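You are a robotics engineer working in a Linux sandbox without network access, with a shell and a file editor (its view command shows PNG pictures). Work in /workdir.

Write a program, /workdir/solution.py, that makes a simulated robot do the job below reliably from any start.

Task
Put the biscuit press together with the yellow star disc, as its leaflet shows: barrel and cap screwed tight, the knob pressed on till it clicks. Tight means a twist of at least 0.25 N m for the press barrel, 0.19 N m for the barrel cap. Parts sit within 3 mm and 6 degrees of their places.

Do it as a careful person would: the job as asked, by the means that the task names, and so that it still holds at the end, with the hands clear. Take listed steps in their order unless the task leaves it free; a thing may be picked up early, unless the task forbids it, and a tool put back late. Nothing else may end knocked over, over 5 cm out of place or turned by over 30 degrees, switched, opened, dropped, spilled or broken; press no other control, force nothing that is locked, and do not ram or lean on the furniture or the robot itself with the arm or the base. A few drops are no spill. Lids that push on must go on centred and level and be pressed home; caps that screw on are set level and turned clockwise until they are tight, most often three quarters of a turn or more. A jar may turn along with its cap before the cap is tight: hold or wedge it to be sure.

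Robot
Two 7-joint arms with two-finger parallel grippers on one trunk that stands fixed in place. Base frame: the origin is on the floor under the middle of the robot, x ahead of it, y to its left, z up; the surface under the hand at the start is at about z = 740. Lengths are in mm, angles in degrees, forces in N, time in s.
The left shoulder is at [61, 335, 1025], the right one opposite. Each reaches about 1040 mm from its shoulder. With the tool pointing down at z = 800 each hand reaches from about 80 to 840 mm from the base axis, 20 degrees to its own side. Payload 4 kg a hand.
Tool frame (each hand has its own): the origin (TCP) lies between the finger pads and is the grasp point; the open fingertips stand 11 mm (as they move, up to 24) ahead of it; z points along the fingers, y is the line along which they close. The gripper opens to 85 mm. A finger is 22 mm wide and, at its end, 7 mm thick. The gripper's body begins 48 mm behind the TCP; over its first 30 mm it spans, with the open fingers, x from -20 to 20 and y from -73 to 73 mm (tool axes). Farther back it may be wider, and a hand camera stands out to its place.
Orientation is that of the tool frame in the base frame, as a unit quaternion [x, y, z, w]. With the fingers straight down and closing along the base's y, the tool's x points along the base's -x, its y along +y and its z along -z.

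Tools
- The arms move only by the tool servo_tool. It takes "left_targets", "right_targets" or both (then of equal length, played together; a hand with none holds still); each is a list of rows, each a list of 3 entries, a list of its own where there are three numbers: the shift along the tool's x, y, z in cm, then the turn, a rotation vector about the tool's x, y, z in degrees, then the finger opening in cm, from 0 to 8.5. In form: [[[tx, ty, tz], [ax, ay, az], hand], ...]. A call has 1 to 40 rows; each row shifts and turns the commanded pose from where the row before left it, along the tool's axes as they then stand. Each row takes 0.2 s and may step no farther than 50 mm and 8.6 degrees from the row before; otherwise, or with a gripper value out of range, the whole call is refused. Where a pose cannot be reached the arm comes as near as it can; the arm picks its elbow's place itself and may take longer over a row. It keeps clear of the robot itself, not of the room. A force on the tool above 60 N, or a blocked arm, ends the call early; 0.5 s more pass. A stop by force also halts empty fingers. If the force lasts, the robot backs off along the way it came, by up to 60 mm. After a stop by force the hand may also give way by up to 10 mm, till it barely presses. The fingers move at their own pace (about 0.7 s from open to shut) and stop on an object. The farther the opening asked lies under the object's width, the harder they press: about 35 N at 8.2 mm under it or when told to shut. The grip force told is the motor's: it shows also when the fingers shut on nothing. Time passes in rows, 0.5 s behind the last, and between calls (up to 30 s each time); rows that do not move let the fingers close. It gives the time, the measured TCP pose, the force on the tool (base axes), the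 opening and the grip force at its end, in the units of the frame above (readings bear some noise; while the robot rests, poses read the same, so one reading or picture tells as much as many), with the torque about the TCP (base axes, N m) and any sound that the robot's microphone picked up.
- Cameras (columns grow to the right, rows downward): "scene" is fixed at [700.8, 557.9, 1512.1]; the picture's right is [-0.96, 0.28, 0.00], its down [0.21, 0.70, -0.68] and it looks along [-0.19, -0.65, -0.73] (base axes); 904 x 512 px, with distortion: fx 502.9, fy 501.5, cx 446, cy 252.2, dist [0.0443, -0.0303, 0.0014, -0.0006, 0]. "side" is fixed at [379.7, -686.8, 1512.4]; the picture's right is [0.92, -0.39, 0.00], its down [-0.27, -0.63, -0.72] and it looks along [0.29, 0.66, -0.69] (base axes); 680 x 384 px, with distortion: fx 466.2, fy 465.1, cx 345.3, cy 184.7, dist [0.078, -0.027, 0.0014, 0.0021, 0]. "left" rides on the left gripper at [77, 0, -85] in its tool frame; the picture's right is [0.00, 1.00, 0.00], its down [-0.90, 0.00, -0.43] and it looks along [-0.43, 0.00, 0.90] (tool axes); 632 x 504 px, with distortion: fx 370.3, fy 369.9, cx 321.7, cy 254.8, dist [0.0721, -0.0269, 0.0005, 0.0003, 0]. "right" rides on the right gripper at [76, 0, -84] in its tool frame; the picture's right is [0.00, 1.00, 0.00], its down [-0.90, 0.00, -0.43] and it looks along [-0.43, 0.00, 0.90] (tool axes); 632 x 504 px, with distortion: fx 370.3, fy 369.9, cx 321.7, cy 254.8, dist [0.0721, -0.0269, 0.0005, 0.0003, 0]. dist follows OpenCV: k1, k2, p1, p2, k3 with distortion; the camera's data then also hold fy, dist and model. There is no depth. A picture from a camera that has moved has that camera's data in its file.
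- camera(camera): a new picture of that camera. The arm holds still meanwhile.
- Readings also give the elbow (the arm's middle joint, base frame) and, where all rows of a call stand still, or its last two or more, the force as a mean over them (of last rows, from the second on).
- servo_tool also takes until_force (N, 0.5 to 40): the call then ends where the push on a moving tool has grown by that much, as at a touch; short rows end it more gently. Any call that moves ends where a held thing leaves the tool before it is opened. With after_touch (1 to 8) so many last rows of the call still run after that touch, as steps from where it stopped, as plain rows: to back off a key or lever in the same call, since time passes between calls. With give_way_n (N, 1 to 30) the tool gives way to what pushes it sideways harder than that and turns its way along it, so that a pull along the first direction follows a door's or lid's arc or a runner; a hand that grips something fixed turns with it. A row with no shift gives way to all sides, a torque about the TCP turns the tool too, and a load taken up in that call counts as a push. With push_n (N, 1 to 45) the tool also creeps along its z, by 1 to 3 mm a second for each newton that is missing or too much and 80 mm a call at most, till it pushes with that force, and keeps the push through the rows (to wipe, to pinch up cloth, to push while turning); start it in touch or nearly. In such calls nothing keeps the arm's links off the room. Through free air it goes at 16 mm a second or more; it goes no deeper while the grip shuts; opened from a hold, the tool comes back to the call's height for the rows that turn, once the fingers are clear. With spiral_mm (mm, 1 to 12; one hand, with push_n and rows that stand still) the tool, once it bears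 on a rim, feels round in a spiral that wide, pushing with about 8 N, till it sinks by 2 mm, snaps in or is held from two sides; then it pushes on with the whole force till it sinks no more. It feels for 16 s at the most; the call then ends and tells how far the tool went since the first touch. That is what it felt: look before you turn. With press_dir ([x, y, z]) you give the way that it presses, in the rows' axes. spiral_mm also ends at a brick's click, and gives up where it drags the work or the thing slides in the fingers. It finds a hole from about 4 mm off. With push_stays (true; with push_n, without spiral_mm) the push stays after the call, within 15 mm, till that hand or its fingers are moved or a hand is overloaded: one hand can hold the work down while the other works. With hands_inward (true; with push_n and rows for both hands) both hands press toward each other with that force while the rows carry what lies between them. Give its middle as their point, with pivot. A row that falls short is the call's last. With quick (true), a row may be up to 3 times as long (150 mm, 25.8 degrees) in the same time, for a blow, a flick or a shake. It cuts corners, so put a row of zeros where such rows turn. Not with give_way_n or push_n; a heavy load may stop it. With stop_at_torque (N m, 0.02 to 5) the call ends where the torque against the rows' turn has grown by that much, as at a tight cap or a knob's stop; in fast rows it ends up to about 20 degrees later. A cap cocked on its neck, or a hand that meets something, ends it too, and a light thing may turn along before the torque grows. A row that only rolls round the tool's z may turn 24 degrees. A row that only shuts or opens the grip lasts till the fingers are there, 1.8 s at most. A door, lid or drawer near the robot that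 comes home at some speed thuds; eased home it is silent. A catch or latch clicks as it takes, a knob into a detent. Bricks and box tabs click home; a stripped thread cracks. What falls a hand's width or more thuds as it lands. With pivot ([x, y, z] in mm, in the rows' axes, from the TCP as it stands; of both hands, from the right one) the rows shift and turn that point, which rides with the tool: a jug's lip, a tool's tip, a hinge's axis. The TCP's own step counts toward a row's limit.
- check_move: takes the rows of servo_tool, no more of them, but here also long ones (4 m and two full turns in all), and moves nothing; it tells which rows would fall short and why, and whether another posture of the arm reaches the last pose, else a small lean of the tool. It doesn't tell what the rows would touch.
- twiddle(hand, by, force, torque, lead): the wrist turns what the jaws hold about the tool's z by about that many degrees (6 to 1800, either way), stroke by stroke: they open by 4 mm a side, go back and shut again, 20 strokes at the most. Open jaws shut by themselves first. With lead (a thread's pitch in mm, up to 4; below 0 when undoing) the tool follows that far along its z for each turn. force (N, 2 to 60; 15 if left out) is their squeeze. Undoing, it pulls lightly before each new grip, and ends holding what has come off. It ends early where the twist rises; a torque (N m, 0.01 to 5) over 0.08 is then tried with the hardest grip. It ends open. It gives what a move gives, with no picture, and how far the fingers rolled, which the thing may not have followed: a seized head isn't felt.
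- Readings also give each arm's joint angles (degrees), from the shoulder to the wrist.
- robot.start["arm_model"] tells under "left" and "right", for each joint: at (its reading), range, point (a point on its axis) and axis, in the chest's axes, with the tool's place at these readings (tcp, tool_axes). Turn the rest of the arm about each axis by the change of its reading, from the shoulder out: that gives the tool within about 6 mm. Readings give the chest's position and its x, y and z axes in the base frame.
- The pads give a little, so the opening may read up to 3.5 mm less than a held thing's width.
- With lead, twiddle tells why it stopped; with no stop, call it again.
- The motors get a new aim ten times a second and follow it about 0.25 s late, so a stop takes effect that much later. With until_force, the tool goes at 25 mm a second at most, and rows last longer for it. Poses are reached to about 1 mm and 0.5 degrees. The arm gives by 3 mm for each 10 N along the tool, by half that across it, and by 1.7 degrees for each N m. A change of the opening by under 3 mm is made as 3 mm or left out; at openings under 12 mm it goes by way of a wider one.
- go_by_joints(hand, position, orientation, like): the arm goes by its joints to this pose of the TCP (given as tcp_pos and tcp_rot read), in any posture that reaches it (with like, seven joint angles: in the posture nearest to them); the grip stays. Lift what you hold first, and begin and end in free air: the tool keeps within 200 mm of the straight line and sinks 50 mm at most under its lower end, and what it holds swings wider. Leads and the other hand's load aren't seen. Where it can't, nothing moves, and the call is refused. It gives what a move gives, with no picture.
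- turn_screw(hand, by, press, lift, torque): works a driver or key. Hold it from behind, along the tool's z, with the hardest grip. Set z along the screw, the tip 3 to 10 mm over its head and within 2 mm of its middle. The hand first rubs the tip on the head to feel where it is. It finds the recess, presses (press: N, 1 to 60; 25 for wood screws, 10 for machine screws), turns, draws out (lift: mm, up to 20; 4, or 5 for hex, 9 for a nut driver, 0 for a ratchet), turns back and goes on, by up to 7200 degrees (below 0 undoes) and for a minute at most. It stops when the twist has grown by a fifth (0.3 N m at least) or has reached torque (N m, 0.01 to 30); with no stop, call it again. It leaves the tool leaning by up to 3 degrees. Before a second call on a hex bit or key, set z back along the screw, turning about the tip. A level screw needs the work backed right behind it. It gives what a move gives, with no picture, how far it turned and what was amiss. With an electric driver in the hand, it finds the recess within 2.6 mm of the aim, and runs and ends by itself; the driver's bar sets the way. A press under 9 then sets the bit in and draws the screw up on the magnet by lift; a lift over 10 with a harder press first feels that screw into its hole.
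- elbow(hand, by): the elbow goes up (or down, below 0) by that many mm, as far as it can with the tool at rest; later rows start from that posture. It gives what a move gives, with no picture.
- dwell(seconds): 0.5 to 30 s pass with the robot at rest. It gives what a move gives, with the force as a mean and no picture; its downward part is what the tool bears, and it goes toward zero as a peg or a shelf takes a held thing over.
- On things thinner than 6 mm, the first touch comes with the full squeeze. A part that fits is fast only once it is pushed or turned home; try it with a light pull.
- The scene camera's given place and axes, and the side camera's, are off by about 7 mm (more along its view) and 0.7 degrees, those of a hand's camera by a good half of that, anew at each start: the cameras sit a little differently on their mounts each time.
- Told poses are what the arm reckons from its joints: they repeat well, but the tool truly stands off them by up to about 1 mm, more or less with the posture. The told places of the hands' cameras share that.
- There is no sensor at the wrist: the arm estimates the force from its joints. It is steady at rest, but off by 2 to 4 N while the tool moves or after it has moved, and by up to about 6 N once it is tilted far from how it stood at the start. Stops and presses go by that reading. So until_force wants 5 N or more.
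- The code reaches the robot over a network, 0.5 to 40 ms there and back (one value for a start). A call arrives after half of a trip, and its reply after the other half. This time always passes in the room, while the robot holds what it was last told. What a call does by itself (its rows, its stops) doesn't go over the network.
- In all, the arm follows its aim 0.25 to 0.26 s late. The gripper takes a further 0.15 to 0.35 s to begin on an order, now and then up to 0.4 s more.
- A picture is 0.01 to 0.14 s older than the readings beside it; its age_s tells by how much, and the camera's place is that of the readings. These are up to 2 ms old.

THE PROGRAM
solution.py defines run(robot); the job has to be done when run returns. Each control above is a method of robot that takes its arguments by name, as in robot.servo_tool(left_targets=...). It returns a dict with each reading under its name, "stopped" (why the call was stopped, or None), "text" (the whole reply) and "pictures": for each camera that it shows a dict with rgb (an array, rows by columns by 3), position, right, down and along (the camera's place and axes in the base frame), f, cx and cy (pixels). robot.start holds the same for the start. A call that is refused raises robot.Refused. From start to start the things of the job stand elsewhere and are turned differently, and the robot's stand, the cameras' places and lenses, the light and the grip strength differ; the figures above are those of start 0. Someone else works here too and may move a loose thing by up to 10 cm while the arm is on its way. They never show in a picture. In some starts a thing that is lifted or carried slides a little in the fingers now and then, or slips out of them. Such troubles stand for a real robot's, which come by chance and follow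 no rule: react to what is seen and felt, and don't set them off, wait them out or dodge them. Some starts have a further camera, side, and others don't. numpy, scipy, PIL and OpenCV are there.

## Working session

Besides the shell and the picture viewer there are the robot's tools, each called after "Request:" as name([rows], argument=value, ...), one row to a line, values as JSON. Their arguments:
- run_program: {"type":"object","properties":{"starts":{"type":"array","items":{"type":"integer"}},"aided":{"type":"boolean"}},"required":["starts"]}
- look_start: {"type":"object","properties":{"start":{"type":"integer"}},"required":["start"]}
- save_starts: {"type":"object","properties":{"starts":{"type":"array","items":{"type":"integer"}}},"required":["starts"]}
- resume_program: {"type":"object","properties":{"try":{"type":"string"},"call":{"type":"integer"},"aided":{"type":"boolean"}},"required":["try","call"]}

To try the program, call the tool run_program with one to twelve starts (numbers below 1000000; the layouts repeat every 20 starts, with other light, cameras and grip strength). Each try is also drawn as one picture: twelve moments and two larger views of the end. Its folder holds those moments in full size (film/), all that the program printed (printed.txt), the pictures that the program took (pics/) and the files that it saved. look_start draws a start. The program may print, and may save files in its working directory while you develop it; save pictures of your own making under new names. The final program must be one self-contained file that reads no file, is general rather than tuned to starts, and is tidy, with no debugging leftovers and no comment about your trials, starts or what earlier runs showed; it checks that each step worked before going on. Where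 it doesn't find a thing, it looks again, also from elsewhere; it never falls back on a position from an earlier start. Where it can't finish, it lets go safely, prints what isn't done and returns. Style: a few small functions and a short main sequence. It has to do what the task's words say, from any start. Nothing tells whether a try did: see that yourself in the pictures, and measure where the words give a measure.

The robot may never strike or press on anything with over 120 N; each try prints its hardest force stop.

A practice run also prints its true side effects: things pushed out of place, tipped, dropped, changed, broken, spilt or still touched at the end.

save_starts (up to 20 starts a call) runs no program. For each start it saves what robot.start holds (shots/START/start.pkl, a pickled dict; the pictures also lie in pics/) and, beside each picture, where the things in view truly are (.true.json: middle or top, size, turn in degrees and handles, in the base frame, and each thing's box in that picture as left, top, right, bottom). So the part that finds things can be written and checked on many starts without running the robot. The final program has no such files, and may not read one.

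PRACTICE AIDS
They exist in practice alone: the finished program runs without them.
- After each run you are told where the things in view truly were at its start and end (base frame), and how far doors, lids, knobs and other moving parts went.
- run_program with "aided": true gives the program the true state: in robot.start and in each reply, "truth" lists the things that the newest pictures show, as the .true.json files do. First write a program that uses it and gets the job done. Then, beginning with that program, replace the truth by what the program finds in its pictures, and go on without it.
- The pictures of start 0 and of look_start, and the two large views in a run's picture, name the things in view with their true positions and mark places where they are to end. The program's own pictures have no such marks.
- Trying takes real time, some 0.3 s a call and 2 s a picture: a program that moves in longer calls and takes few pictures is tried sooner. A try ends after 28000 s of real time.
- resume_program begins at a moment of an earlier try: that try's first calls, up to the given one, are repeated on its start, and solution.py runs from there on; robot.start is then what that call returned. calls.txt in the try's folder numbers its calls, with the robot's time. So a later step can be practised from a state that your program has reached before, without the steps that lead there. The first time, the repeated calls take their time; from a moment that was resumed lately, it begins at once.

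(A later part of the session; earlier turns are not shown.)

View /workdir/shots/0/pics/000_side.png

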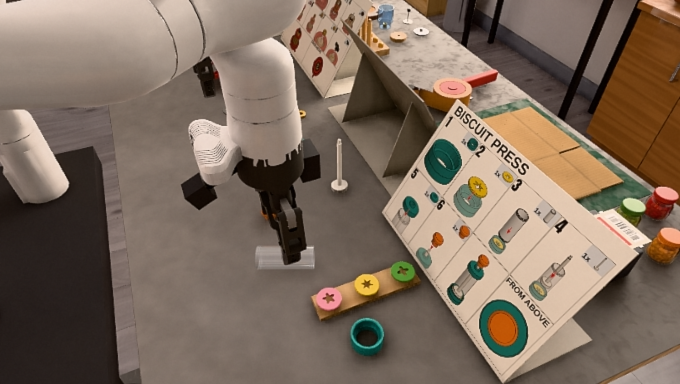

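```bash
cd /workdir; mkdir -p dev; cat > dev/layouts.py <<'E'
import json,pickle,numpy as np,cv2
for s in range(20):
    st=pickle.load(open(f'shots/{s}/start.pkl','rb'))
    T=json.load(open(f'shots/{s}/pics/000_scene.true.json'))['things']
    print('START',s,st['left_tcp_pos'],st['right_tcp_pos'],st['chest position'],list(st['pictures']),[p['rgb'].shape[:2] for p in st['pictures'].values()],[p['f'] for p in st['pictures'].values()])
    for t in T: print('   ',t['name'],t['centre'],t['size'],t['yaw'],t['tilt'],t['foot_top_z'], {k:v for k,v in t.items() if k not in('name','centre','size','yaw','tilt','foot_top_z','box')} or '')
E
python3 dev/layouts.py
```

```text
START 0 [444.4, 118.6, 1064.9] [459.5, -290.3, 1064.4] [0.1, -0.1, 1024.7] ['scene', 'right', 'left', 'side'] [(512, 904), (504, 632), (504, 632), (384, 680)] [502.9, 370.3, 370.3, 466.2]
    biscuit press foot [582.0, -317.0, 752.0] [58.0, 58.0, 25.0] -86.0 0 [740.0, 765.0] 
    yellow star disc [625.0, -225.0, 761.0] [47.0, 47.0, 5.0] 90.0 0 [759.0, 764.0] 
    press plunger [691.0, 64.0, 813.0] [39.0, 39.0, 147.0] -171.0 0 [740.0, 887.0] 
    press barrel [503.0, -102.0, 763.0] [47.0, 47.0, 115.0] 157.0 90 [740.0, 787.0] 
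    barrel cap [651.0, 244.0, 750.0] [57.0, 57.0, 20.0] 109.0 0 [740.0, 760.0] 
    plunger knob [511.0, 40.0, 754.0] [36.0, 36.0, 29.0] 77.0 0 [740.0, 769.0] 
    pink flower disc [547.0, -225.0, 761.0] [47.0, 47.0, 5.0] 90.0 0 [759.0, 764.0] 
    disc rest [625.0, -225.0, 749.0] [210.0, 52.0, 19.0] -180.0 0 [740.0, 759.0] 
    green clover disc [703.0, -225.0, 761.0] [47.0, 47.0, 5.0] 90.0 0 [759.0, 764.0] 
    pressing block [530.0, 385.0, 752.0] [48.0, 48.0, 24.0] 90.0 0 [740.0, 764.0] 
    pressing block [620.0, 385.0, 752.0] [48.0, 48.0, 24.0] 90.0 0 [740.0, 764.0] 
    biscuit press leaflet [845.0, -260.0, 873.0] [420.0, 193.0, 265.0] -89.0 0 [740.0, 1005.0] 
START 1 [523.1, 147.5, 1013.4] [527.7, -353.8, 1022.6] [0.1, -0.0, 1024.9] ['scene', 'right', 'left', 'side'] [(512, 904), (504, 632), (504, 632), (384, 680)] [685.3, 370.3, 370.3, 428.6]
    biscuit press foot [612.0, -165.0, 752.0] [58.0, 58.0, 25.0] 78.0 0 [740.0, 765.0] 
    yellow star disc [681.0, -310.0, 761.0] [47.0, 47.0, 5.0] 81.0 0 [759.0, 764.0] 
    press plunger [687.0, -221.0, 813.0] [39.0, 39.0, 147.0] -102.0 0 [740.0, 887.0] 
    press barrel [437.0, -1.0, 763.0] [47.0, 47.0, 115.0] 48.0 90 [740.0, 787.0] 
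    barrel cap [617.0, -8.0, 750.0] [57.0, 57.0, 20.0] -42.0 0 [740.0, 760.0] 
    plunger knob [763.0, -28.0, 754.0] [36.0, 36.0, 29.0] 108.0 0 [740.0, 769.0] 
    pink flower disc [604.0, -298.0, 761.0] [47.0, 47.0, 5.0] 81.0 0 [759.0, 764.0] 
    disc rest [681.0, -310.0, 749.0] [210.0, 52.0, 19.0] 171.0 0 [740.0, 759.0] 
    pressing block [580.0, 335.0, 752.0] [48.0, 48.0, 24.0] 90.0 0 [740.0, 764.0] 
    green clover disc [758.0, -322.0, 761.0] [47.0, 47.0, 5.0] 81.0 0 [759.0, 764.0] 
    pressing block [670.0, 335.0, 752.0] [48.0, 48.0, 24.0] 90.0 0 [740.0, 764.0] 
    thrust collar [755.0, 335.0, 744.0] [30.0, 30.0, 9.0] 90.0 0 [740.0, 749.0] 
    strainer plate [590.0, 440.0, 748.0] [68.0, 68.0, 16.0] 90.0 0 [740.0, 756.0] 
    pressing plate [710.0, 440.0, 753.0] [71.0, 71.0, 26.0] 90.0 0 [740.0, 766.0] 
    biscuit press leaflet [930.0, -320.0, 873.0] [420.0, 193.0, 265.0] -92.0 0 [740.0, 1005.0] 
START 2 [410.9, 205.1, 1076.9] [518.6, -160.6, 999.9] [-0.0, -0.2, 1024.7] ['scene', 'right', 'left', 'side'] [(512, 904), (504, 632), (504, 632), (384, 680)] [685.3, 370.3, 370.3, 524.6]
    biscuit press foot [650.0, 178.0, 752.0] [58.0, 58.0, 25.0] -165.0 0 [740.0, 765.0] 
    yellow star disc [588.0, -277.0, 761.0] [47.0, 47.0, 5.0] 92.0 0 [759.0, 764.0] 
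    press plunger [780.0, -49.0, 813.0] [39.0, 39.0, 147.0] -141.0 0 [740.0, 887.0] 
    press barrel [630.0, -71.0, 763.0] [47.0, 47.0, 115.0] 177.0 90 [740.0, 787.0] 
    barrel cap [656.0, -180.0, 750.0] [57.0, 57.0, 20.0] -167.0 0 [740.0, 760.0] 
    plunger knob [736.0, -206.0, 754.0] [36.0, 36.0, 29.0] -171.0 0 [740.0, 769.0] 
    pink flower disc [510.0, -280.0, 761.0] [47.0, 47.0, 5.0] 92.0 0 [759.0, 764.0] 
    disc rest [588.0, -277.0, 749.0] [210.0, 52.0, 19.0] -178.0 0 [740.0, 759.0] 
    green clover disc [666.0, -274.0, 761.0] [47.0, 47.0, 5.0] 92.0 0 [759.0, 764.0] 
    pressing block [580.0, 335.0, 752.0] [48.0, 48.0, 24.0] 90.0 0 [740.0, 764.0] 
    pressing block [670.0, 335.0, 752.0] [48.0, 48.0, 24.0] 90.0 0 [740.0, 764.0] 
    strainer plate [590.0, 440.0, 748.0] [68.0, 68.0, 16.0] 90.0 0 [740.0, 756.0] 
START 3 [532.8, 107.5, 1017.0] [474.2, -450.6, 1070.9] [-0.0, 0.0, 1024.7] ['scene', 'right', 'left', 'side'] [(512, 904), (504, 632), (504, 632), (384, 680)] [601.5, 370.3, 370.3, 524.6]
    biscuit press foot [668.0, -209.0, 752.0] [58.0, 58.0, 25.0] 10.0 0 [740.0, 765.0] 
    yellow star disc [599.0, -376.0, 761.0] [47.0, 47.0, 5.0] 71.0 0 [759.0, 764.0] 
    press plunger [671.0, -125.0, 813.0] [39.0, 39.0, 147.0] 48.0 0 [740.0, 887.0] 
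    press barrel [637.0, 103.0, 763.0] [47.0, 47.0, 115.0] -17.0 90 [740.0, 787.0] 
    barrel cap [756.0, -211.0, 750.0] [57.0, 57.0, 20.0] 110.0 0 [740.0, 760.0] 
    plunger knob [519.0, -75.0, 754.0] [36.0, 36.0, 29.0] 37.0 0 [740.0, 769.0] 
    pressing block [580.0, 285.0, 752.0] [48.0, 48.0, 24.0] 90.0 0 [740.0, 764.0] 
    pink flower disc [526.0, -350.0, 761.0] [47.0, 47.0, 5.0] 71.0 0 [759.0, 764.0] 
    pressing block [670.0, 285.0, 752.0] [48.0, 48.0, 24.0] 90.0 0 [740.0, 764.0] 
    disc rest [599.0, -376.0, 749.0] [210.0, 52.0, 19.0] 161.0 0 [740.0, 759.0] 
    green clover disc [673.0, -402.0, 761.0] [47.0, 47.0, 5.0] 71.0 0 [759.0, 764.0] 
    thrust collar [755.0, 285.0, 744.0] [30.0, 30.0, 9.0] 90.0 0 [740.0, 749.0] 
    strainer plate [590.0, 390.0, 748.0] [68.0, 68.0, 16.0] 90.0 0 [740.0, 756.0] 
    pressing plate [710.0, 390.0, 753.0] [71.0, 71.0, 26.0] 90.0 0 [740.0, 766.0] 
START 4 [417.2, 193.4, 1080.1] [470.0, -272.8, 1074.1] [-0.1, -0.1, 1024.7] ['scene', 'right', 'left', 'side'] [(512, 904), (504, 632), (504, 632), (384, 680)] [685.3, 370.3, 370.3, 524.6]
    biscuit press foot [548.0, 57.0, 752.0] [58.0, 58.0, 25.0] -12.0 0 [740.0, 765.0] 
    yellow star disc [724.0, -247.0, 761.0] [47.0, 47.0, 5.0] 89.0 0 [759.0, 764.0] 
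    press plunger [583.0, -164.0, 813.0] [39.0, 39.0, 147.0] -11.0 0 [740.0, 887.0] 
    press barrel [794.0, -111.0, 763.0] [47.0, 47.0, 115.0] 96.0 90 [740.0, 787.0] 
    barrel cap [697.0, -60.0, 750.0] [57.0, 57.0, 20.0] -38.0 0 [740.0, 760.0] 
    plunger knob [771.0, 234.0, 754.0] [36.0, 36.0, 29.0] 5.0 0 [740.0, 769.0] 
    pink flower disc [646.0, -246.0, 761.0] [47.0, 47.0, 5.0] 89.0 0 [759.0, 764.0] 
    pressing block [580.0, 385.0, 752.0] [48.0, 48.0, 24.0] 90.0 0 [740.0, 764.0] 
    disc rest [724.0, -247.0, 749.0] [210.0, 52.0, 19.0] 179.0 0 [740.0, 759.0] 
START 5 [437.1, 142.3, 1045.4] [414.1, -200.1, 1084.6] [-0.1, -0.1, 1024.5] ['scene', 'right', 'left', 'side'] [(512, 904), (504, 632), (504, 632), (384, 680)] [685.3, 370.3, 370.3, 524.6]
    biscuit press foot [638.0, -73.0, 752.0] [58.0, 58.0, 25.0] -77.0 0 [740.0, 765.0] 
    yellow star disc [694.0, -295.0, 761.0] [47.0, 47.0, 5.0] 78.0 0 [759.0, 764.0] 
    press plunger [778.0, 93.0, 813.0] [39.0, 39.0, 147.0] -135.0 0 [740.0, 887.0] 
    press barrel [494.0, -139.0, 763.0] [47.0, 47.0, 115.0] -30.0 90 [740.0, 787.0] 
    barrel cap [479.0, -22.0, 750.0] [57.0, 57.0, 20.0] -105.0 0 [740.0, 760.0] 
    plunger knob [733.0, -197.0, 754.0] [36.0, 36.0, 29.0] -58.0 0 [740.0, 769.0] 
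    pressing block [580.0, 335.0, 752.0] [48.0, 48.0, 24.0] 90.0 0 [740.0, 764.0] 
    pink flower disc [618.0, -279.0, 761.0] [47.0, 47.0, 5.0] 78.0 0 [759.0, 764.0] 
    pressing block [670.0, 335.0, 752.0] [48.0, 48.0, 24.0] 90.0 0 [740.0, 764.0] 
    disc rest [694.0, -295.0, 749.0] [210.0, 52.0, 19.0] 168.0 0 [740.0, 759.0] 
START 6 [498.5, 215.1, 984.3] [420.3, -185.0, 1074.0] [-0.0, -0.1, 1025.0] ['scene', 'right', 'left', 'side'] [(512, 904), (504, 632), (504, 632), (384, 680)] [685.3, 370.3, 370.3, 524.6]
    biscuit press foot [609.0, 11.0, 752.0] [58.0, 58.0, 25.0] 109.0 0 [740.0, 765.0] 
    yellow star disc [620.0, -213.0, 761.0] [47.0, 47.0, 5.0] 122.0 0 [759.0, 764.0] 
    press plunger [497.0, -16.0, 813.0] [39.0, 39.0, 147.0] 99.0 0 [740.0, 887.0] 
    press barrel [746.0, -57.0, 763.0] [47.0, 47.0, 115.0] -68.0 90 [740.0, 787.0] 
    barrel cap [523.0, 157.0, 750.0] [57.0, 57.0, 20.0] 176.0 0 [740.0, 760.0] 
    plunger knob [630.0, -62.0, 754.0] [36.0, 36.0, 29.0] -98.0 0 [740.0, 769.0] 
    pressing block [530.0, 335.0, 752.0] [48.0, 48.0, 24.0] 90.0 0 [740.0, 764.0] 
    pressing block [620.0, 335.0, 752.0] [48.0, 48.0, 24.0] 90.0 0 [740.0, 764.0] 
    strainer plate [540.0, 440.0, 748.0] [68.0, 68.0, 16.0] 90.0 0 [740.0, 756.0] 
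    thrust collar [705.0, 335.0, 744.0] [30.0, 30.0, 9.0] 90.0 0 [740.0, 749.0] 
    pink flower disc [554.0, -254.0, 761.0] [47.0, 47.0, 5.0] 122.0 0 [759.0, 764.0] 
    pressing plate [660.0, 440.0, 753.0] [71.0, 71.0, 26.0] 90.0 0 [740.0, 766.0] 
    disc rest [620.0, -213.0, 749.0] [210.0, 52.0, 19.0] -148.0 0 [740.0, 759.0] 
    green clover disc [686.0, -172.0, 761.0] [47.0, 47.0, 5.0] 122.0 0 [759.0, 764.0] 
    carton leaflet [886.0, 130.0, 873.0] [420.0, 193.0, 265.0] 90.0 0 [740.0, 1005.0] 
START 7 [445.6, 110.9, 1089.1] [453.9, -299.2, 1079.7] [-0.0, -0.0, 1024.9] ['scene', 'right', 'left', 'side'] [(512, 904), (504, 632), (504, 632), (384, 680)] [663.6, 370.3, 370.3, 524.6]
    biscuit press foot [646.0, 32.0, 752.0] [58.0, 58.0, 25.0] -57.0 0 [740.0, 765.0] 
    yellow star disc [575.0, -251.0, 761.0] [47.0, 47.0, 5.0] 55.0 0 [759.0, 764.0] 
    press plunger [736.0, -235.0, 813.0] [39.0, 39.0, 147.0] 30.0 0 [740.0, 887.0] 
    press barrel [529.0, -51.0, 763.0] [47.0, 47.0, 115.0] -63.0 90 [740.0, 787.0] 
    barrel cap [667.0, -97.0, 750.0] [57.0, 57.0, 20.0] 63.0 0 [740.0, 760.0] 
    plunger knob [748.0, 10.0, 754.0] [36.0, 36.0, 29.0] -46.0 0 [740.0, 769.0] 
    pink flower disc [512.0, -206.0, 761.0] [47.0, 47.0, 5.0] 55.0 0 [759.0, 764.0] 
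    disc rest [575.0, -251.0, 749.0] [210.0, 52.0, 19.0] 145.0 0 [740.0, 759.0] 
    green clover disc [639.0, -296.0, 761.0] [47.0, 47.0, 5.0] 55.0 0 [759.0, 764.0] 
    pressing block [580.0, 335.0, 752.0] [48.0, 48.0, 24.0] 90.0 0 [740.0, 764.0] 
START 8 [480.9, 253.3, 1080.3] [508.7, -189.4, 986.7] [-0.2, -0.1, 1024.8] ['scene', 'right', 'left', 'side'] [(512, 904), (504, 632), (504, 632), (384, 680)] [685.3, 370.3, 370.3, 524.6]
    biscuit press foot [583.0, 69.0, 752.0] [58.0, 58.0, 25.0] 6.0 0 [740.0, 765.0] 
    yellow star disc [715.0, -208.0, 761.0] [47.0, 47.0, 5.0] 107.0 0 [759.0, 764.0] 
    press plunger [645.0, -14.0, 813.0] [39.0, 39.0, 147.0] 159.0 0 [740.0, 887.0] 
    press barrel [734.0, 23.0, 763.0] [47.0, 47.0, 115.0] -91.0 90 [740.0, 787.0] 
    barrel cap [512.0, -65.0, 750.0] [57.0, 57.0, 20.0] 158.0 0 [740.0, 760.0] 
    plunger knob [723.0, -79.0, 754.0] [36.0, 36.0, 29.0] -128.0 0 [740.0, 769.0] 
    pink flower disc [641.0, -232.0, 761.0] [47.0, 47.0, 5.0] 107.0 0 [759.0, 764.0] 
    disc rest [715.0, -208.0, 749.0] [210.0, 52.0, 19.0] -163.0 0 [740.0, 759.0] 
    green clover disc [790.0, -185.0, 761.0] [47.0, 47.0, 5.0] 107.0 0 [759.0, 764.0] 
    pressing block [580.0, 435.0, 752.0] [48.0, 48.0, 24.0] 90.0 0 [740.0, 764.0] 
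    pressing block [670.0, 435.0, 752.0] [48.0, 48.0, 24.0] 90.0 0 [740.0, 764.0] 
START 9 [476.3, 262.7, 1073.5] [530.1, -118.0, 1022.2] [0.0, 0.2, 1024.8] ['scene', 'right', 'left', 'side'] [(512, 904), (504, 632), (504, 632), (384, 680)] [685.3, 370.3, 370.3, 524.6]
    biscuit press foot [739.0, 147.0, 752.0] [58.0, 58.0, 25.0] 110.0 0 [740.0, 765.0] 
    yellow star disc [596.0, -280.0, 761.0] [47.0, 47.0, 5.0] 77.0 0 [759.0, 764.0] 
    press plunger [772.0, -140.0, 813.0] [39.0, 39.0, 147.0] -14.0 0 [740.0, 887.0] 
    press barrel [679.0, -17.0, 763.0] [47.0, 47.0, 115.0] 60.0 90 [740.0, 787.0] 
    barrel cap [539.0, 118.0, 750.0] [57.0, 57.0, 20.0] -151.0 0 [740.0, 760.0] 
    plunger knob [531.0, 32.0, 754.0] [36.0, 36.0, 29.0] 149.0 0 [740.0, 769.0] 
    pink flower disc [520.0, -262.0, 761.0] [47.0, 47.0, 5.0] 77.0 0 [759.0, 764.0] 
    disc rest [596.0, -280.0, 749.0] [210.0, 52.0, 19.0] 167.0 0 [740.0, 759.0] 
    pressing block [580.0, 335.0, 752.0] [48.0, 48.0, 24.0] 90.0 0 [740.0, 764.0] 
    green clover disc [672.0, -298.0, 761.0] [47.0, 47.0, 5.0] 77.0 0 [759.0, 764.0] 
    pressing block [670.0, 335.0, 752.0] [48.0, 48.0, 24.0] 90.0 0 [740.0, 764.0] 
    strainer plate [590.0, 440.0, 748.0] [68.0, 68.0, 16.0] 90.0 0 [740.0, 756.0] 
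    thrust collar [755.0, 335.0, 744.0] [30.0, 30.0, 9.0] 90.0 0 [740.0, 749.0] 
    pressing plate [710.0, 440.0, 753.0] [71.0, 71.0, 26.0] 90.0 0 [740.0, 766.0] 
START 10 [498.9, 215.8, 1034.1] [532.0, -332.6, 981.9] [-0.0, -0.1, 1024.8] ['scene', 'right', 'left', 'side'] [(512, 904), (504, 632), (504, 632), (384, 680)] [685.3, 370.3, 370.3, 524.6]
    biscuit press foot [622.0, -110.0, 752.0] [58.0, 58.0, 25.0] -165.0 0 [740.0, 765.0] 
    yellow star disc [657.0, -386.0, 761.0] [47.0, 47.0, 5.0] 101.0 0 [759.0, 764.0] 
    press plunger [754.0, -38.0, 813.0] [39.0, 39.0, 147.0] -16.0 0 [740.0, 887.0] 
    press barrel [583.0, -243.0, 763.0] [47.0, 47.0, 115.0] -18.0 90 [740.0, 787.0] 
    barrel cap [611.0, 68.0, 750.0] [57.0, 57.0, 20.0] -96.0 0 [740.0, 760.0] 
    plunger knob [699.0, -167.0, 754.0] [36.0, 36.0, 29.0] -148.0 0 [740.0, 769.0] 
    pink flower disc [580.0, -401.0, 761.0] [47.0, 47.0, 5.0] 101.0 0 [759.0, 764.0] 
    disc rest [657.0, -386.0, 749.0] [210.0, 52.0, 19.0] -169.0 0 [740.0, 759.0] 
    pressing block [580.0, 235.0, 752.0] [48.0, 48.0, 24.0] 90.0 0 [740.0, 764.0] 
    green clover disc [733.0, -371.0, 761.0] [47.0, 47.0, 5.0] 101.0 0 [759.0, 764.0] 
    strainer plate [590.0, 340.0, 748.0] [68.0, 68.0, 16.0] 90.0 0 [740.0, 756.0] 
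    pressing block [670.0, 235.0, 752.0] [48.0, 48.0, 24.0] 90.0 0 [740.0, 764.0] 
    pressing plate [710.0, 340.0, 753.0] [71.0, 71.0, 26.0] 90.0 0 [740.0, 766.0] 
    thrust collar [755.0, 235.0, 744.0] [30.0, 30.0, 9.0] 90.0 0 [740.0, 749.0] 
    biscuit press leaflet [912.0, -446.0, 873.0] [420.0, 193.0, 265.0] -89.0 0 [740.0, 1005.0] 
START 11 [502.9, 206.9, 1003.2] [512.8, -179.7, 1040.3] [0.1, -0.1, 1024.6] ['scene', 'right', 'left', 'side'] [(512, 904), (504, 632), (504, 632), (384, 680)] [681.3, 370.3, 370.3, 524.6]
    biscuit press foot [642.0, -32.0, 752.0] [58.0, 58.0, 25.0] -14.0 0 [740.0, 765.0] 
    yellow star disc [522.0, -308.0, 761.0] [47.0, 47.0, 5.0] 66.0 0 [759.0, 764.0] 
    press plunger [723.0, 11.0, 813.0] [39.0, 39.0, 147.0] 103.0 0 [740.0, 887.0] 
    press barrel [440.0, -138.0, 763.0] [47.0, 47.0, 115.0] -31.0 90 [740.0, 787.0] 
    barrel cap [644.0, 69.0, 750.0] [57.0, 57.0, 20.0] -82.0 0 [740.0, 760.0] 
    plunger knob [700.0, -238.0, 754.0] [36.0, 36.0, 29.0] 106.0 0 [740.0, 769.0] 
    pressing block [530.0, 285.0, 752.0] [48.0, 48.0, 24.0] 90.0 0 [740.0, 764.0] 
    pressing block [620.0, 285.0, 752.0] [48.0, 48.0, 24.0] 90.0 0 [740.0, 764.0] 
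    pink flower disc [450.0, -277.0, 761.0] [47.0, 47.0, 5.0] 66.0 0 [759.0, 764.0] 
    strainer plate [540.0, 390.0, 748.0] [68.0, 68.0, 16.0] 90.0 0 [740.0, 756.0] 
    disc rest [522.0, -308.0, 749.0] [210.0, 52.0, 19.0] 156.0 0 [740.0, 759.0] 
    green clover disc [593.0, -339.0, 761.0] [47.0, 47.0, 5.0] 66.0 0 [759.0, 764.0] 
    thrust collar [705.0, 285.0, 744.0] [30.0, 30.0, 9.0] 90.0 0 [740.0, 749.0] 
    pressing plate [660.0, 390.0, 753.0] [71.0, 71.0, 26.0] 90.0 0 [740.0, 766.0] 
START 12 [528.0, 129.0, 991.5] [465.6, -280.2, 1008.5] [0.1, 0.0, 1024.8] ['scene', 'right', 'left', 'side'] [(512, 904), (504, 632), (504, 632), (384, 680)] [685.3, 370.3, 370.3, 416.6]
    biscuit press foot [506.0, -210.0, 752.0] [58.0, 58.0, 25.0] -87.0 0 [740.0, 765.0] 
    yellow star disc [625.0, -125.0, 761.0] [47.0, 47.0, 5.0] 90.0 0 [759.0, 764.0] 
    press plunger [579.0, 195.0, 813.0] [39.0, 39.0, 147.0] -123.0 0 [740.0, 887.0] 
    press barrel [700.0, 246.0, 763.0] [47.0, 47.0, 115.0] 168.0 90 [740.0, 787.0] 
    barrel cap [702.0, 72.0, 750.0] [57.0, 57.0, 20.0] 155.0 0 [740.0, 760.0] 
    plunger knob [558.0, 94.0, 754.0] [36.0, 36.0, 29.0] -96.0 0 [740.0, 769.0] 
    pink flower disc [547.0, -125.0, 761.0] [47.0, 47.0, 5.0] 90.0 0 [759.0, 764.0] 
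    disc rest [625.0, -125.0, 749.0] [210.0, 52.0, 19.0] -180.0 0 [740.0, 759.0] 
    green clover disc [703.0, -125.0, 761.0] [47.0, 47.0, 5.0] 90.0 0 [759.0, 764.0] 
    pressing block [530.0, 485.0, 752.0] [48.0, 48.0, 24.0] 90.0 0 [740.0, 764.0] 
    carton leaflet [886.0, 280.0, 873.0] [420.0, 193.0, 265.0] 90.0 0 [740.0, 1005.0] 
    pressing block [620.0, 485.0, 752.0] [48.0, 48.0, 24.0] 90.0 0 [740.0, 764.0] 
    biscuit press leaflet [873.0, -193.0, 873.0] [420.0, 193.0, 265.0] -86.0 0 [740.0, 1005.0] 
START 13 [514.9, 172.3, 1035.5] [522.4, -346.7, 990.8] [0.1, -0.0, 1024.8] ['scene', 'right', 'left', 'side'] [(512, 904), (504, 632), (504, 632), (384, 680)] [685.3, 370.3, 370.3, 524.6]
    biscuit press foot [547.0, -154.0, 752.0] [58.0, 58.0, 25.0] -142.0 0 [740.0, 765.0] 
    yellow star disc [531.0, -261.0, 761.0] [47.0, 47.0, 5.0] 102.0 0 [759.0, 764.0] 
    press plunger [628.0, 115.0, 813.0] [39.0, 39.0, 147.0] -107.0 0 [740.0, 887.0] 
    press barrel [625.0, 218.0, 763.0] [47.0, 47.0, 115.0] -23.0 90 [740.0, 787.0] 
    barrel cap [377.0, -114.0, 750.0] [57.0, 57.0, 20.0] -88.0 0 [740.0, 760.0] 
    plunger knob [692.0, -45.0, 754.0] [36.0, 36.0, 29.0] -115.0 0 [740.0, 769.0] 
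    pink flower disc [455.0, -277.0, 761.0] [47.0, 47.0, 5.0] 102.0 0 [759.0, 764.0] 
    disc rest [531.0, -261.0, 749.0] [210.0, 52.0, 19.0] -168.0 0 [740.0, 759.0] 
    green clover disc [607.0, -245.0, 761.0] [47.0, 47.0, 5.0] 102.0 0 [759.0, 764.0] 
    pressing block [530.0, 385.0, 752.0] [48.0, 48.0, 24.0] 90.0 0 [740.0, 764.0] 
    pressing block [620.0, 385.0, 752.0] [48.0, 48.0, 24.0] 90.0 0 [740.0, 764.0] 
    biscuit press leaflet [874.0, -263.0, 873.0] [420.0, 193.0, 265.0] -91.0 0 [740.0, 1005.0] 
    thrust collar [705.0, 385.0, 744.0] [30.0, 30.0, 9.0] 90.0 0 [740.0, 749.0] 
    strainer plate [540.0, 490.0, 748.0] [68.0, 68.0, 16.0] 90.0 0 [740.0, 756.0] 
    carton leaflet [886.0, 180.0, 873.0] [420.0, 193.0, 265.0] 90.0 0 [740.0, 1005.0] 
START 14 [500.4, 211.0, 1000.7] [422.4, -181.5, 1091.6] [-0.0, -0.0, 1024.9] ['scene', 'right', 'left', 'side'] [(512, 904), (504, 632), (504, 632), (384, 680)] [685.3, 370.3, 370.3, 524.6]
    biscuit press foot [672.0, 91.0, 752.0] [58.0, 58.0, 25.0] -158.0 0 [740.0, 765.0] 
    yellow star disc [620.0, -234.0, 761.0] [47.0, 47.0, 5.0] 96.0 0 [759.0, 764.0] 
    press plunger [572.0, 49.0, 813.0] [39.0, 39.0, 147.0] 110.0 0 [740.0, 887.0] 
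    press barrel [353.0, 21.0, 763.0] [47.0, 47.0, 115.0] -169.0 90 [740.0, 787.0] 
    barrel cap [686.0, -122.0, 750.0] [57.0, 57.0, 20.0] -62.0 0 [740.0, 760.0] 
    plunger knob [468.0, 126.0, 754.0] [36.0, 36.0, 29.0] 40.0 0 [740.0, 769.0] 
    pressing block [530.0, 385.0, 752.0] [48.0, 48.0, 24.0] 90.0 0 [740.0, 764.0] 
    pressing block [620.0, 385.0, 752.0] [48.0, 48.0, 24.0] 90.0 0 [740.0, 764.0] 
    pink flower disc [543.0, -241.0, 761.0] [47.0, 47.0, 5.0] 96.0 0 [759.0, 764.0] 
    thrust collar [705.0, 385.0, 744.0] [30.0, 30.0, 9.0] 90.0 0 [740.0, 749.0] 
    strainer plate [540.0, 490.0, 748.0] [68.0, 68.0, 16.0] 90.0 0 [740.0, 756.0] 
    disc rest [620.0, -234.0, 749.0] [210.0, 52.0, 19.0] -174.0 0 [740.0, 759.0] 
    pressing plate [660.0, 490.0, 753.0] [71.0, 71.0, 26.0] 90.0 0 [740.0, 766.0] 
    green clover disc [698.0, -226.0, 761.0] [47.0, 47.0, 5.0] 96.0 0 [759.0, 764.0] 
    carton leaflet [886.0, 180.0, 873.0] [420.0, 193.0, 265.0] 90.0 0 [740.0, 1005.0] 
START 15 [514.8, 174.6, 987.8] [497.9, -217.9, 981.5] [0.0, 0.1, 1024.7] ['scene', 'right', 'left', 'side'] [(512, 904), (504, 632), (504, 632), (384, 680)] [678.2, 370.3, 370.3, 524.6]
    biscuit press foot [635.0, 23.0, 752.0] [58.0, 58.0, 25.0] 68.0 0 [740.0, 765.0] 
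    yellow star disc [614.0, -368.0, 761.0] [47.0, 47.0, 5.0] 66.0 0 [759.0, 764.0] 
    press plunger [764.0, -122.0, 813.0] [39.0, 39.0, 147.0] -178.0 0 [740.0, 887.0] 
    press barrel [620.0, -151.0, 763.0] [47.0, 47.0, 115.0] -37.0 90 [740.0, 787.0] 
    barrel cap [507.0, -159.0, 750.0] [57.0, 57.0, 20.0] 81.0 0 [740.0, 760.0] 
    plunger knob [523.0, 51.0, 754.0] [36.0, 36.0, 29.0] 121.0 0 [740.0, 769.0] 
    pink flower disc [543.0, -336.0, 761.0] [47.0, 47.0, 5.0] 66.0 0 [759.0, 764.0] 
    pressing block [580.0, 285.0, 752.0] [48.0, 48.0, 24.0] 90.0 0 [740.0, 764.0] 
    disc rest [614.0, -368.0, 749.0] [210.0, 52.0, 19.0] 156.0 0 [740.0, 759.0] 
    pressing block [670.0, 285.0, 752.0] [48.0, 48.0, 24.0] 90.0 0 [740.0, 764.0] 
    strainer plate [590.0, 390.0, 748.0] [68.0, 68.0, 16.0] 90.0 0 [740.0, 756.0] 
    green clover disc [686.0, -399.0, 761.0] [47.0, 47.0, 5.0] 66.0 0 [759.0, 764.0] 
    thrust collar [755.0, 285.0, 744.0] [30.0, 30.0, 9.0] 90.0 0 [740.0, 749.0] 
    pressing plate [710.0, 390.0, 753.0] [71.0, 71.0, 26.0] 90.0 0 [740.0, 766.0] 
START 16 [487.9, 350.0, 990.9] [523.4, -146.7, 1025.4] [0.0, 0.0, 1024.9] ['scene', 'right', 'left', 'side'] [(512, 904), (504, 632), (504, 632), (384, 680)] [600.2, 370.3, 370.3, 524.6]
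    biscuit press foot [736.0, 152.0, 752.0] [58.0, 58.0, 25.0] -119.0 0 [740.0, 765.0] 
    yellow star disc [619.0, -260.0, 761.0] [47.0, 47.0, 5.0] 87.0 0 [759.0, 764.0] 
    press plunger [629.0, -71.0, 813.0] [39.0, 39.0, 147.0] 162.0 0 [740.0, 887.0] 
    press barrel [741.0, -82.0, 763.0] [47.0, 47.0, 115.0] -8.0 90 [740.0, 787.0] 
    barrel cap [612.0, 106.0, 750.0] [57.0, 57.0, 20.0] 41.0 0 [740.0, 760.0] 
    plunger knob [814.0, -162.0, 754.0] [36.0, 36.0, 29.0] -20.0 0 [740.0, 769.0] 
    pressing block [630.0, 385.0, 752.0] [48.0, 48.0, 24.0] 90.0 0 [740.0, 764.0] 
    pink flower disc [541.0, -255.0, 761.0] [47.0, 47.0, 5.0] 87.0 0 [759.0, 764.0] 
    disc rest [619.0, -260.0, 749.0] [210.0, 52.0, 19.0] 177.0 0 [740.0, 759.0] 
    strainer plate [640.0, 490.0, 748.0] [68.0, 68.0, 16.0] 90.0 0 [740.0, 756.0] 
    pressing block [720.0, 385.0, 752.0] [48.0, 48.0, 24.0] 90.0 0 [740.0, 764.0] 
    green clover disc [697.0, -265.0, 761.0] [47.0, 47.0, 5.0] 87.0 0 [759.0, 764.0] 
    pressing plate [760.0, 490.0, 753.0] [71.0, 71.0, 26.0] 90.0 0 [740.0, 766.0] 
    thrust collar [805.0, 385.0, 744.0] [30.0, 30.0, 9.0] 90.0 0 [740.0, 749.0] 
START 17 [426.6, 170.2, 1082.1] [426.5, -171.5, 1064.8] [-0.0, 0.3, 1024.7] ['scene', 'right', 'left', 'side'] [(512, 904), (504, 632), (504, 632), (384, 680)] [685.3, 370.3, 370.3, 524.6]
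    biscuit press foot [715.0, -80.0, 752.0] [58.0, 58.0, 25.0] -99.0 0 [740.0, 765.0] 
    yellow star disc [551.0, -277.0, 761.0] [47.0, 47.0, 5.0] 59.0 0 [759.0, 764.0] 
    press plunger [620.0, -69.0, 813.0] [39.0, 39.0, 147.0] 171.0 0 [740.0, 887.0] 
    press barrel [496.0, -96.0, 763.0] [47.0, 47.0, 115.0] -19.0 90 [740.0, 787.0] 
    barrel cap [544.0, 38.0, 750.0] [57.0, 57.0, 20.0] -70.0 0 [740.0, 760.0] 
    plunger knob [542.0, 117.0, 754.0] [36.0, 36.0, 29.0] -43.0 0 [740.0, 769.0] 
    pink flower disc [485.0, -237.0, 761.0] [47.0, 47.0, 5.0] 59.0 0 [759.0, 764.0] 
    disc rest [551.0, -277.0, 749.0] [210.0, 52.0, 19.0] 149.0 0 [740.0, 759.0] 
    green clover disc [618.0, -318.0, 761.0] [47.0, 47.0, 5.0] 59.0 0 [759.0, 764.0] 
    pressing block [530.0, 385.0, 752.0] [48.0, 48.0, 24.0] 90.0 0 [740.0, 764.0] 
    pressing block [620.0, 385.0, 752.0] [48.0, 48.0, 24.0] 90.0 0 [740.0, 764.0] 
START 18 [498.4, 217.5, 1036.7] [510.4, -186.6, 993.8] [-0.2, 0.0, 1024.9] ['scene', 'right', 'left', 'side'] [(512, 904), (504, 632), (504, 632), (384, 680)] [484.5, 370.3, 370.3, 524.6]
    biscuit press foot [638.0, -70.0, 752.0] [58.0, 58.0, 25.0] -174.0 0 [740.0, 765.0] 
    yellow star disc [589.0, -243.0, 761.0] [47.0, 47.0, 5.0] 83.0 0 [759.0, 764.0] 
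    press plunger [460.0, 161.0, 813.0] [39.0, 39.0, 147.0] 159.0 0 [740.0, 887.0] 
    press barrel [525.0, -57.0, 763.0] [47.0, 47.0, 115.0] -86.0 90 [740.0, 787.0] 
    barrel cap [711.0, 222.0, 750.0] [57.0, 57.0, 20.0] -59.0 0 [740.0, 760.0] 
    plunger knob [514.0, 66.0, 754.0] [36.0, 36.0, 29.0] -58.0 0 [740.0, 769.0] 
    pink flower disc [511.0, -234.0, 761.0] [47.0, 47.0, 5.0] 83.0 0 [759.0, 764.0] 
    disc rest [589.0, -243.0, 749.0] [210.0, 52.0, 19.0] 173.0 0 [740.0, 759.0] 
    green clover disc [666.0, -253.0, 761.0] [47.0, 47.0, 5.0] 83.0 0 [759.0, 764.0] 
    pressing block [530.0, 385.0, 752.0] [48.0, 48.0, 24.0] 90.0 0 [740.0, 764.0] 
    pressing block [620.0, 385.0, 752.0] [48.0, 48.0, 24.0] 90.0 0 [740.0, 764.0] 
    thrust collar [705.0, 385.0, 744.0] [30.0, 30.0, 9.0] 90.0 0 [740.0, 749.0] 
    strainer plate [540.0, 490.0, 748.0] [68.0, 68.0, 16.0] 90.0 0 [740.0, 756.0] 
    biscuit press leaflet [892.0, -260.0, 873.0] [420.0, 193.0, 265.0] -90.0 0 [740.0, 1005.0] 
    pressing plate [660.0, 490.0, 753.0] [71.0, 71.0, 26.0] 90.0 0 [740.0, 766.0] 
START 19 [521.6, 153.4, 1022.3] [498.8, -215.3, 1035.6] [-0.1, -0.1, 1024.8] ['scene', 'right', 'left', 'side'] [(512, 904), (504, 632), (504, 632), (384, 680)] [613.2, 370.3, 370.3, 524.6]
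    biscuit press foot [582.0, -16.0, 752.0] [58.0, 58.0, 25.0] -180.0 0 [740.0, 765.0] 
    yellow star disc [581.0, -219.0, 761.0] [47.0, 47.0, 5.0] 122.0 0 [759.0, 764.0] 
    press plunger [552.0, -100.0, 813.0] [39.0, 39.0, 147.0] -84.0 0 [740.0, 887.0] 
    press barrel [638.0, 259.0, 763.0] [47.0, 47.0, 115.0] 161.0 90 [740.0, 787.0] 
    barrel cap [434.0, -52.0, 750.0] [57.0, 57.0, 20.0] 84.0 0 [740.0, 760.0] 
    plunger knob [589.0, 84.0, 754.0] [36.0, 36.0, 29.0] -12.0 0 [740.0, 769.0] 
    pink flower disc [515.0, -261.0, 761.0] [47.0, 47.0, 5.0] 122.0 0 [759.0, 764.0] 
    disc rest [581.0, -219.0, 749.0] [210.0, 52.0, 19.0] -148.0 0 [740.0, 759.0] 
    green clover disc [647.0, -178.0, 761.0] [47.0, 47.0, 5.0] 122.0 0 [759.0, 764.0] 
    pressing block [530.0, 435.0, 752.0] [48.0, 48.0, 24.0] 90.0 0 [740.0, 764.0] 
    pressing block [620.0, 435.0, 752.0] [48.0, 48.0, 24.0] 90.0 0 [740.0, 764.0] 
    biscuit press leaflet [869.0, -229.0, 873.0] [420.0, 193.0, 265.0] -92.0 0 [740.0, 1005.0] 
    carton leaflet [886.0, 230.0, 873.0] [420.0, 193.0, 265.0] 90.0 0 [740.0, 1005.0] 
    thrust collar [705.0, 435.0, 744.0] [30.0, 30.0, 9.0] 90.0 0 [740.0, 749.0] 
```

```bash
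cd /workdir; cat > dev/mont.py <<'E'
import sys,cv2,numpy as np
def mont(files,out,cols,w,h=None,labels=None):
    ims=[]
    for i,f in enumerate(files):
        im=cv2.imread(f) if isinstance(f,str) else f
        if im is None: im=np.zeros((100,100,3),np.uint8)
        hh=h or int(w*0.75)
        s=min(w/im.shape[1],hh/im.shape[0])
        im=cv2.resize(im,None,fx=s,fy=s,interpolation=cv2.INTER_AREA if s<1 else cv2.INTER_CUBIC)
        c=np.zeros((hh,w,3),np.uint8); c[:min(hh,im.shape[0]),:min(w,im.shape[1])]=im[:hh,:w]
        if labels: cv2.putText(c,str(labels[i]),(4,16),0,0.55,(0,0,255),2)
        ims.append(c)
    while len(ims)%cols: ims.append(np.zeros_like(ims[0]))
    cv2.imwrite(out,np.vstack([np.hstack(ims[i:i+cols]) for i in range(0,len(ims),cols)]))
if __name__=='__main__':
    import os
    mont(sys.argv[4:],sys.argv[1],int(sys.argv[2]),int(sys.argv[3]),labels=[os.path.basename(f) for f in sys.argv[4:]])
E
python3 -c "
import sys; sys.path.insert(0,'dev')
from mont import mont
mont([f'shots/{s}/pics/000_scene.png' for s in range(1,10)],'dev/m1.png',3,660,380,labels=list(range(1,10)))
mont([f'shots/{s}/pics/000_scene.png' for s in range(10,19)],'dev/m2.png',3,660,380,labels=list(range(10,19)))
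"
```

```text
(no output)
```

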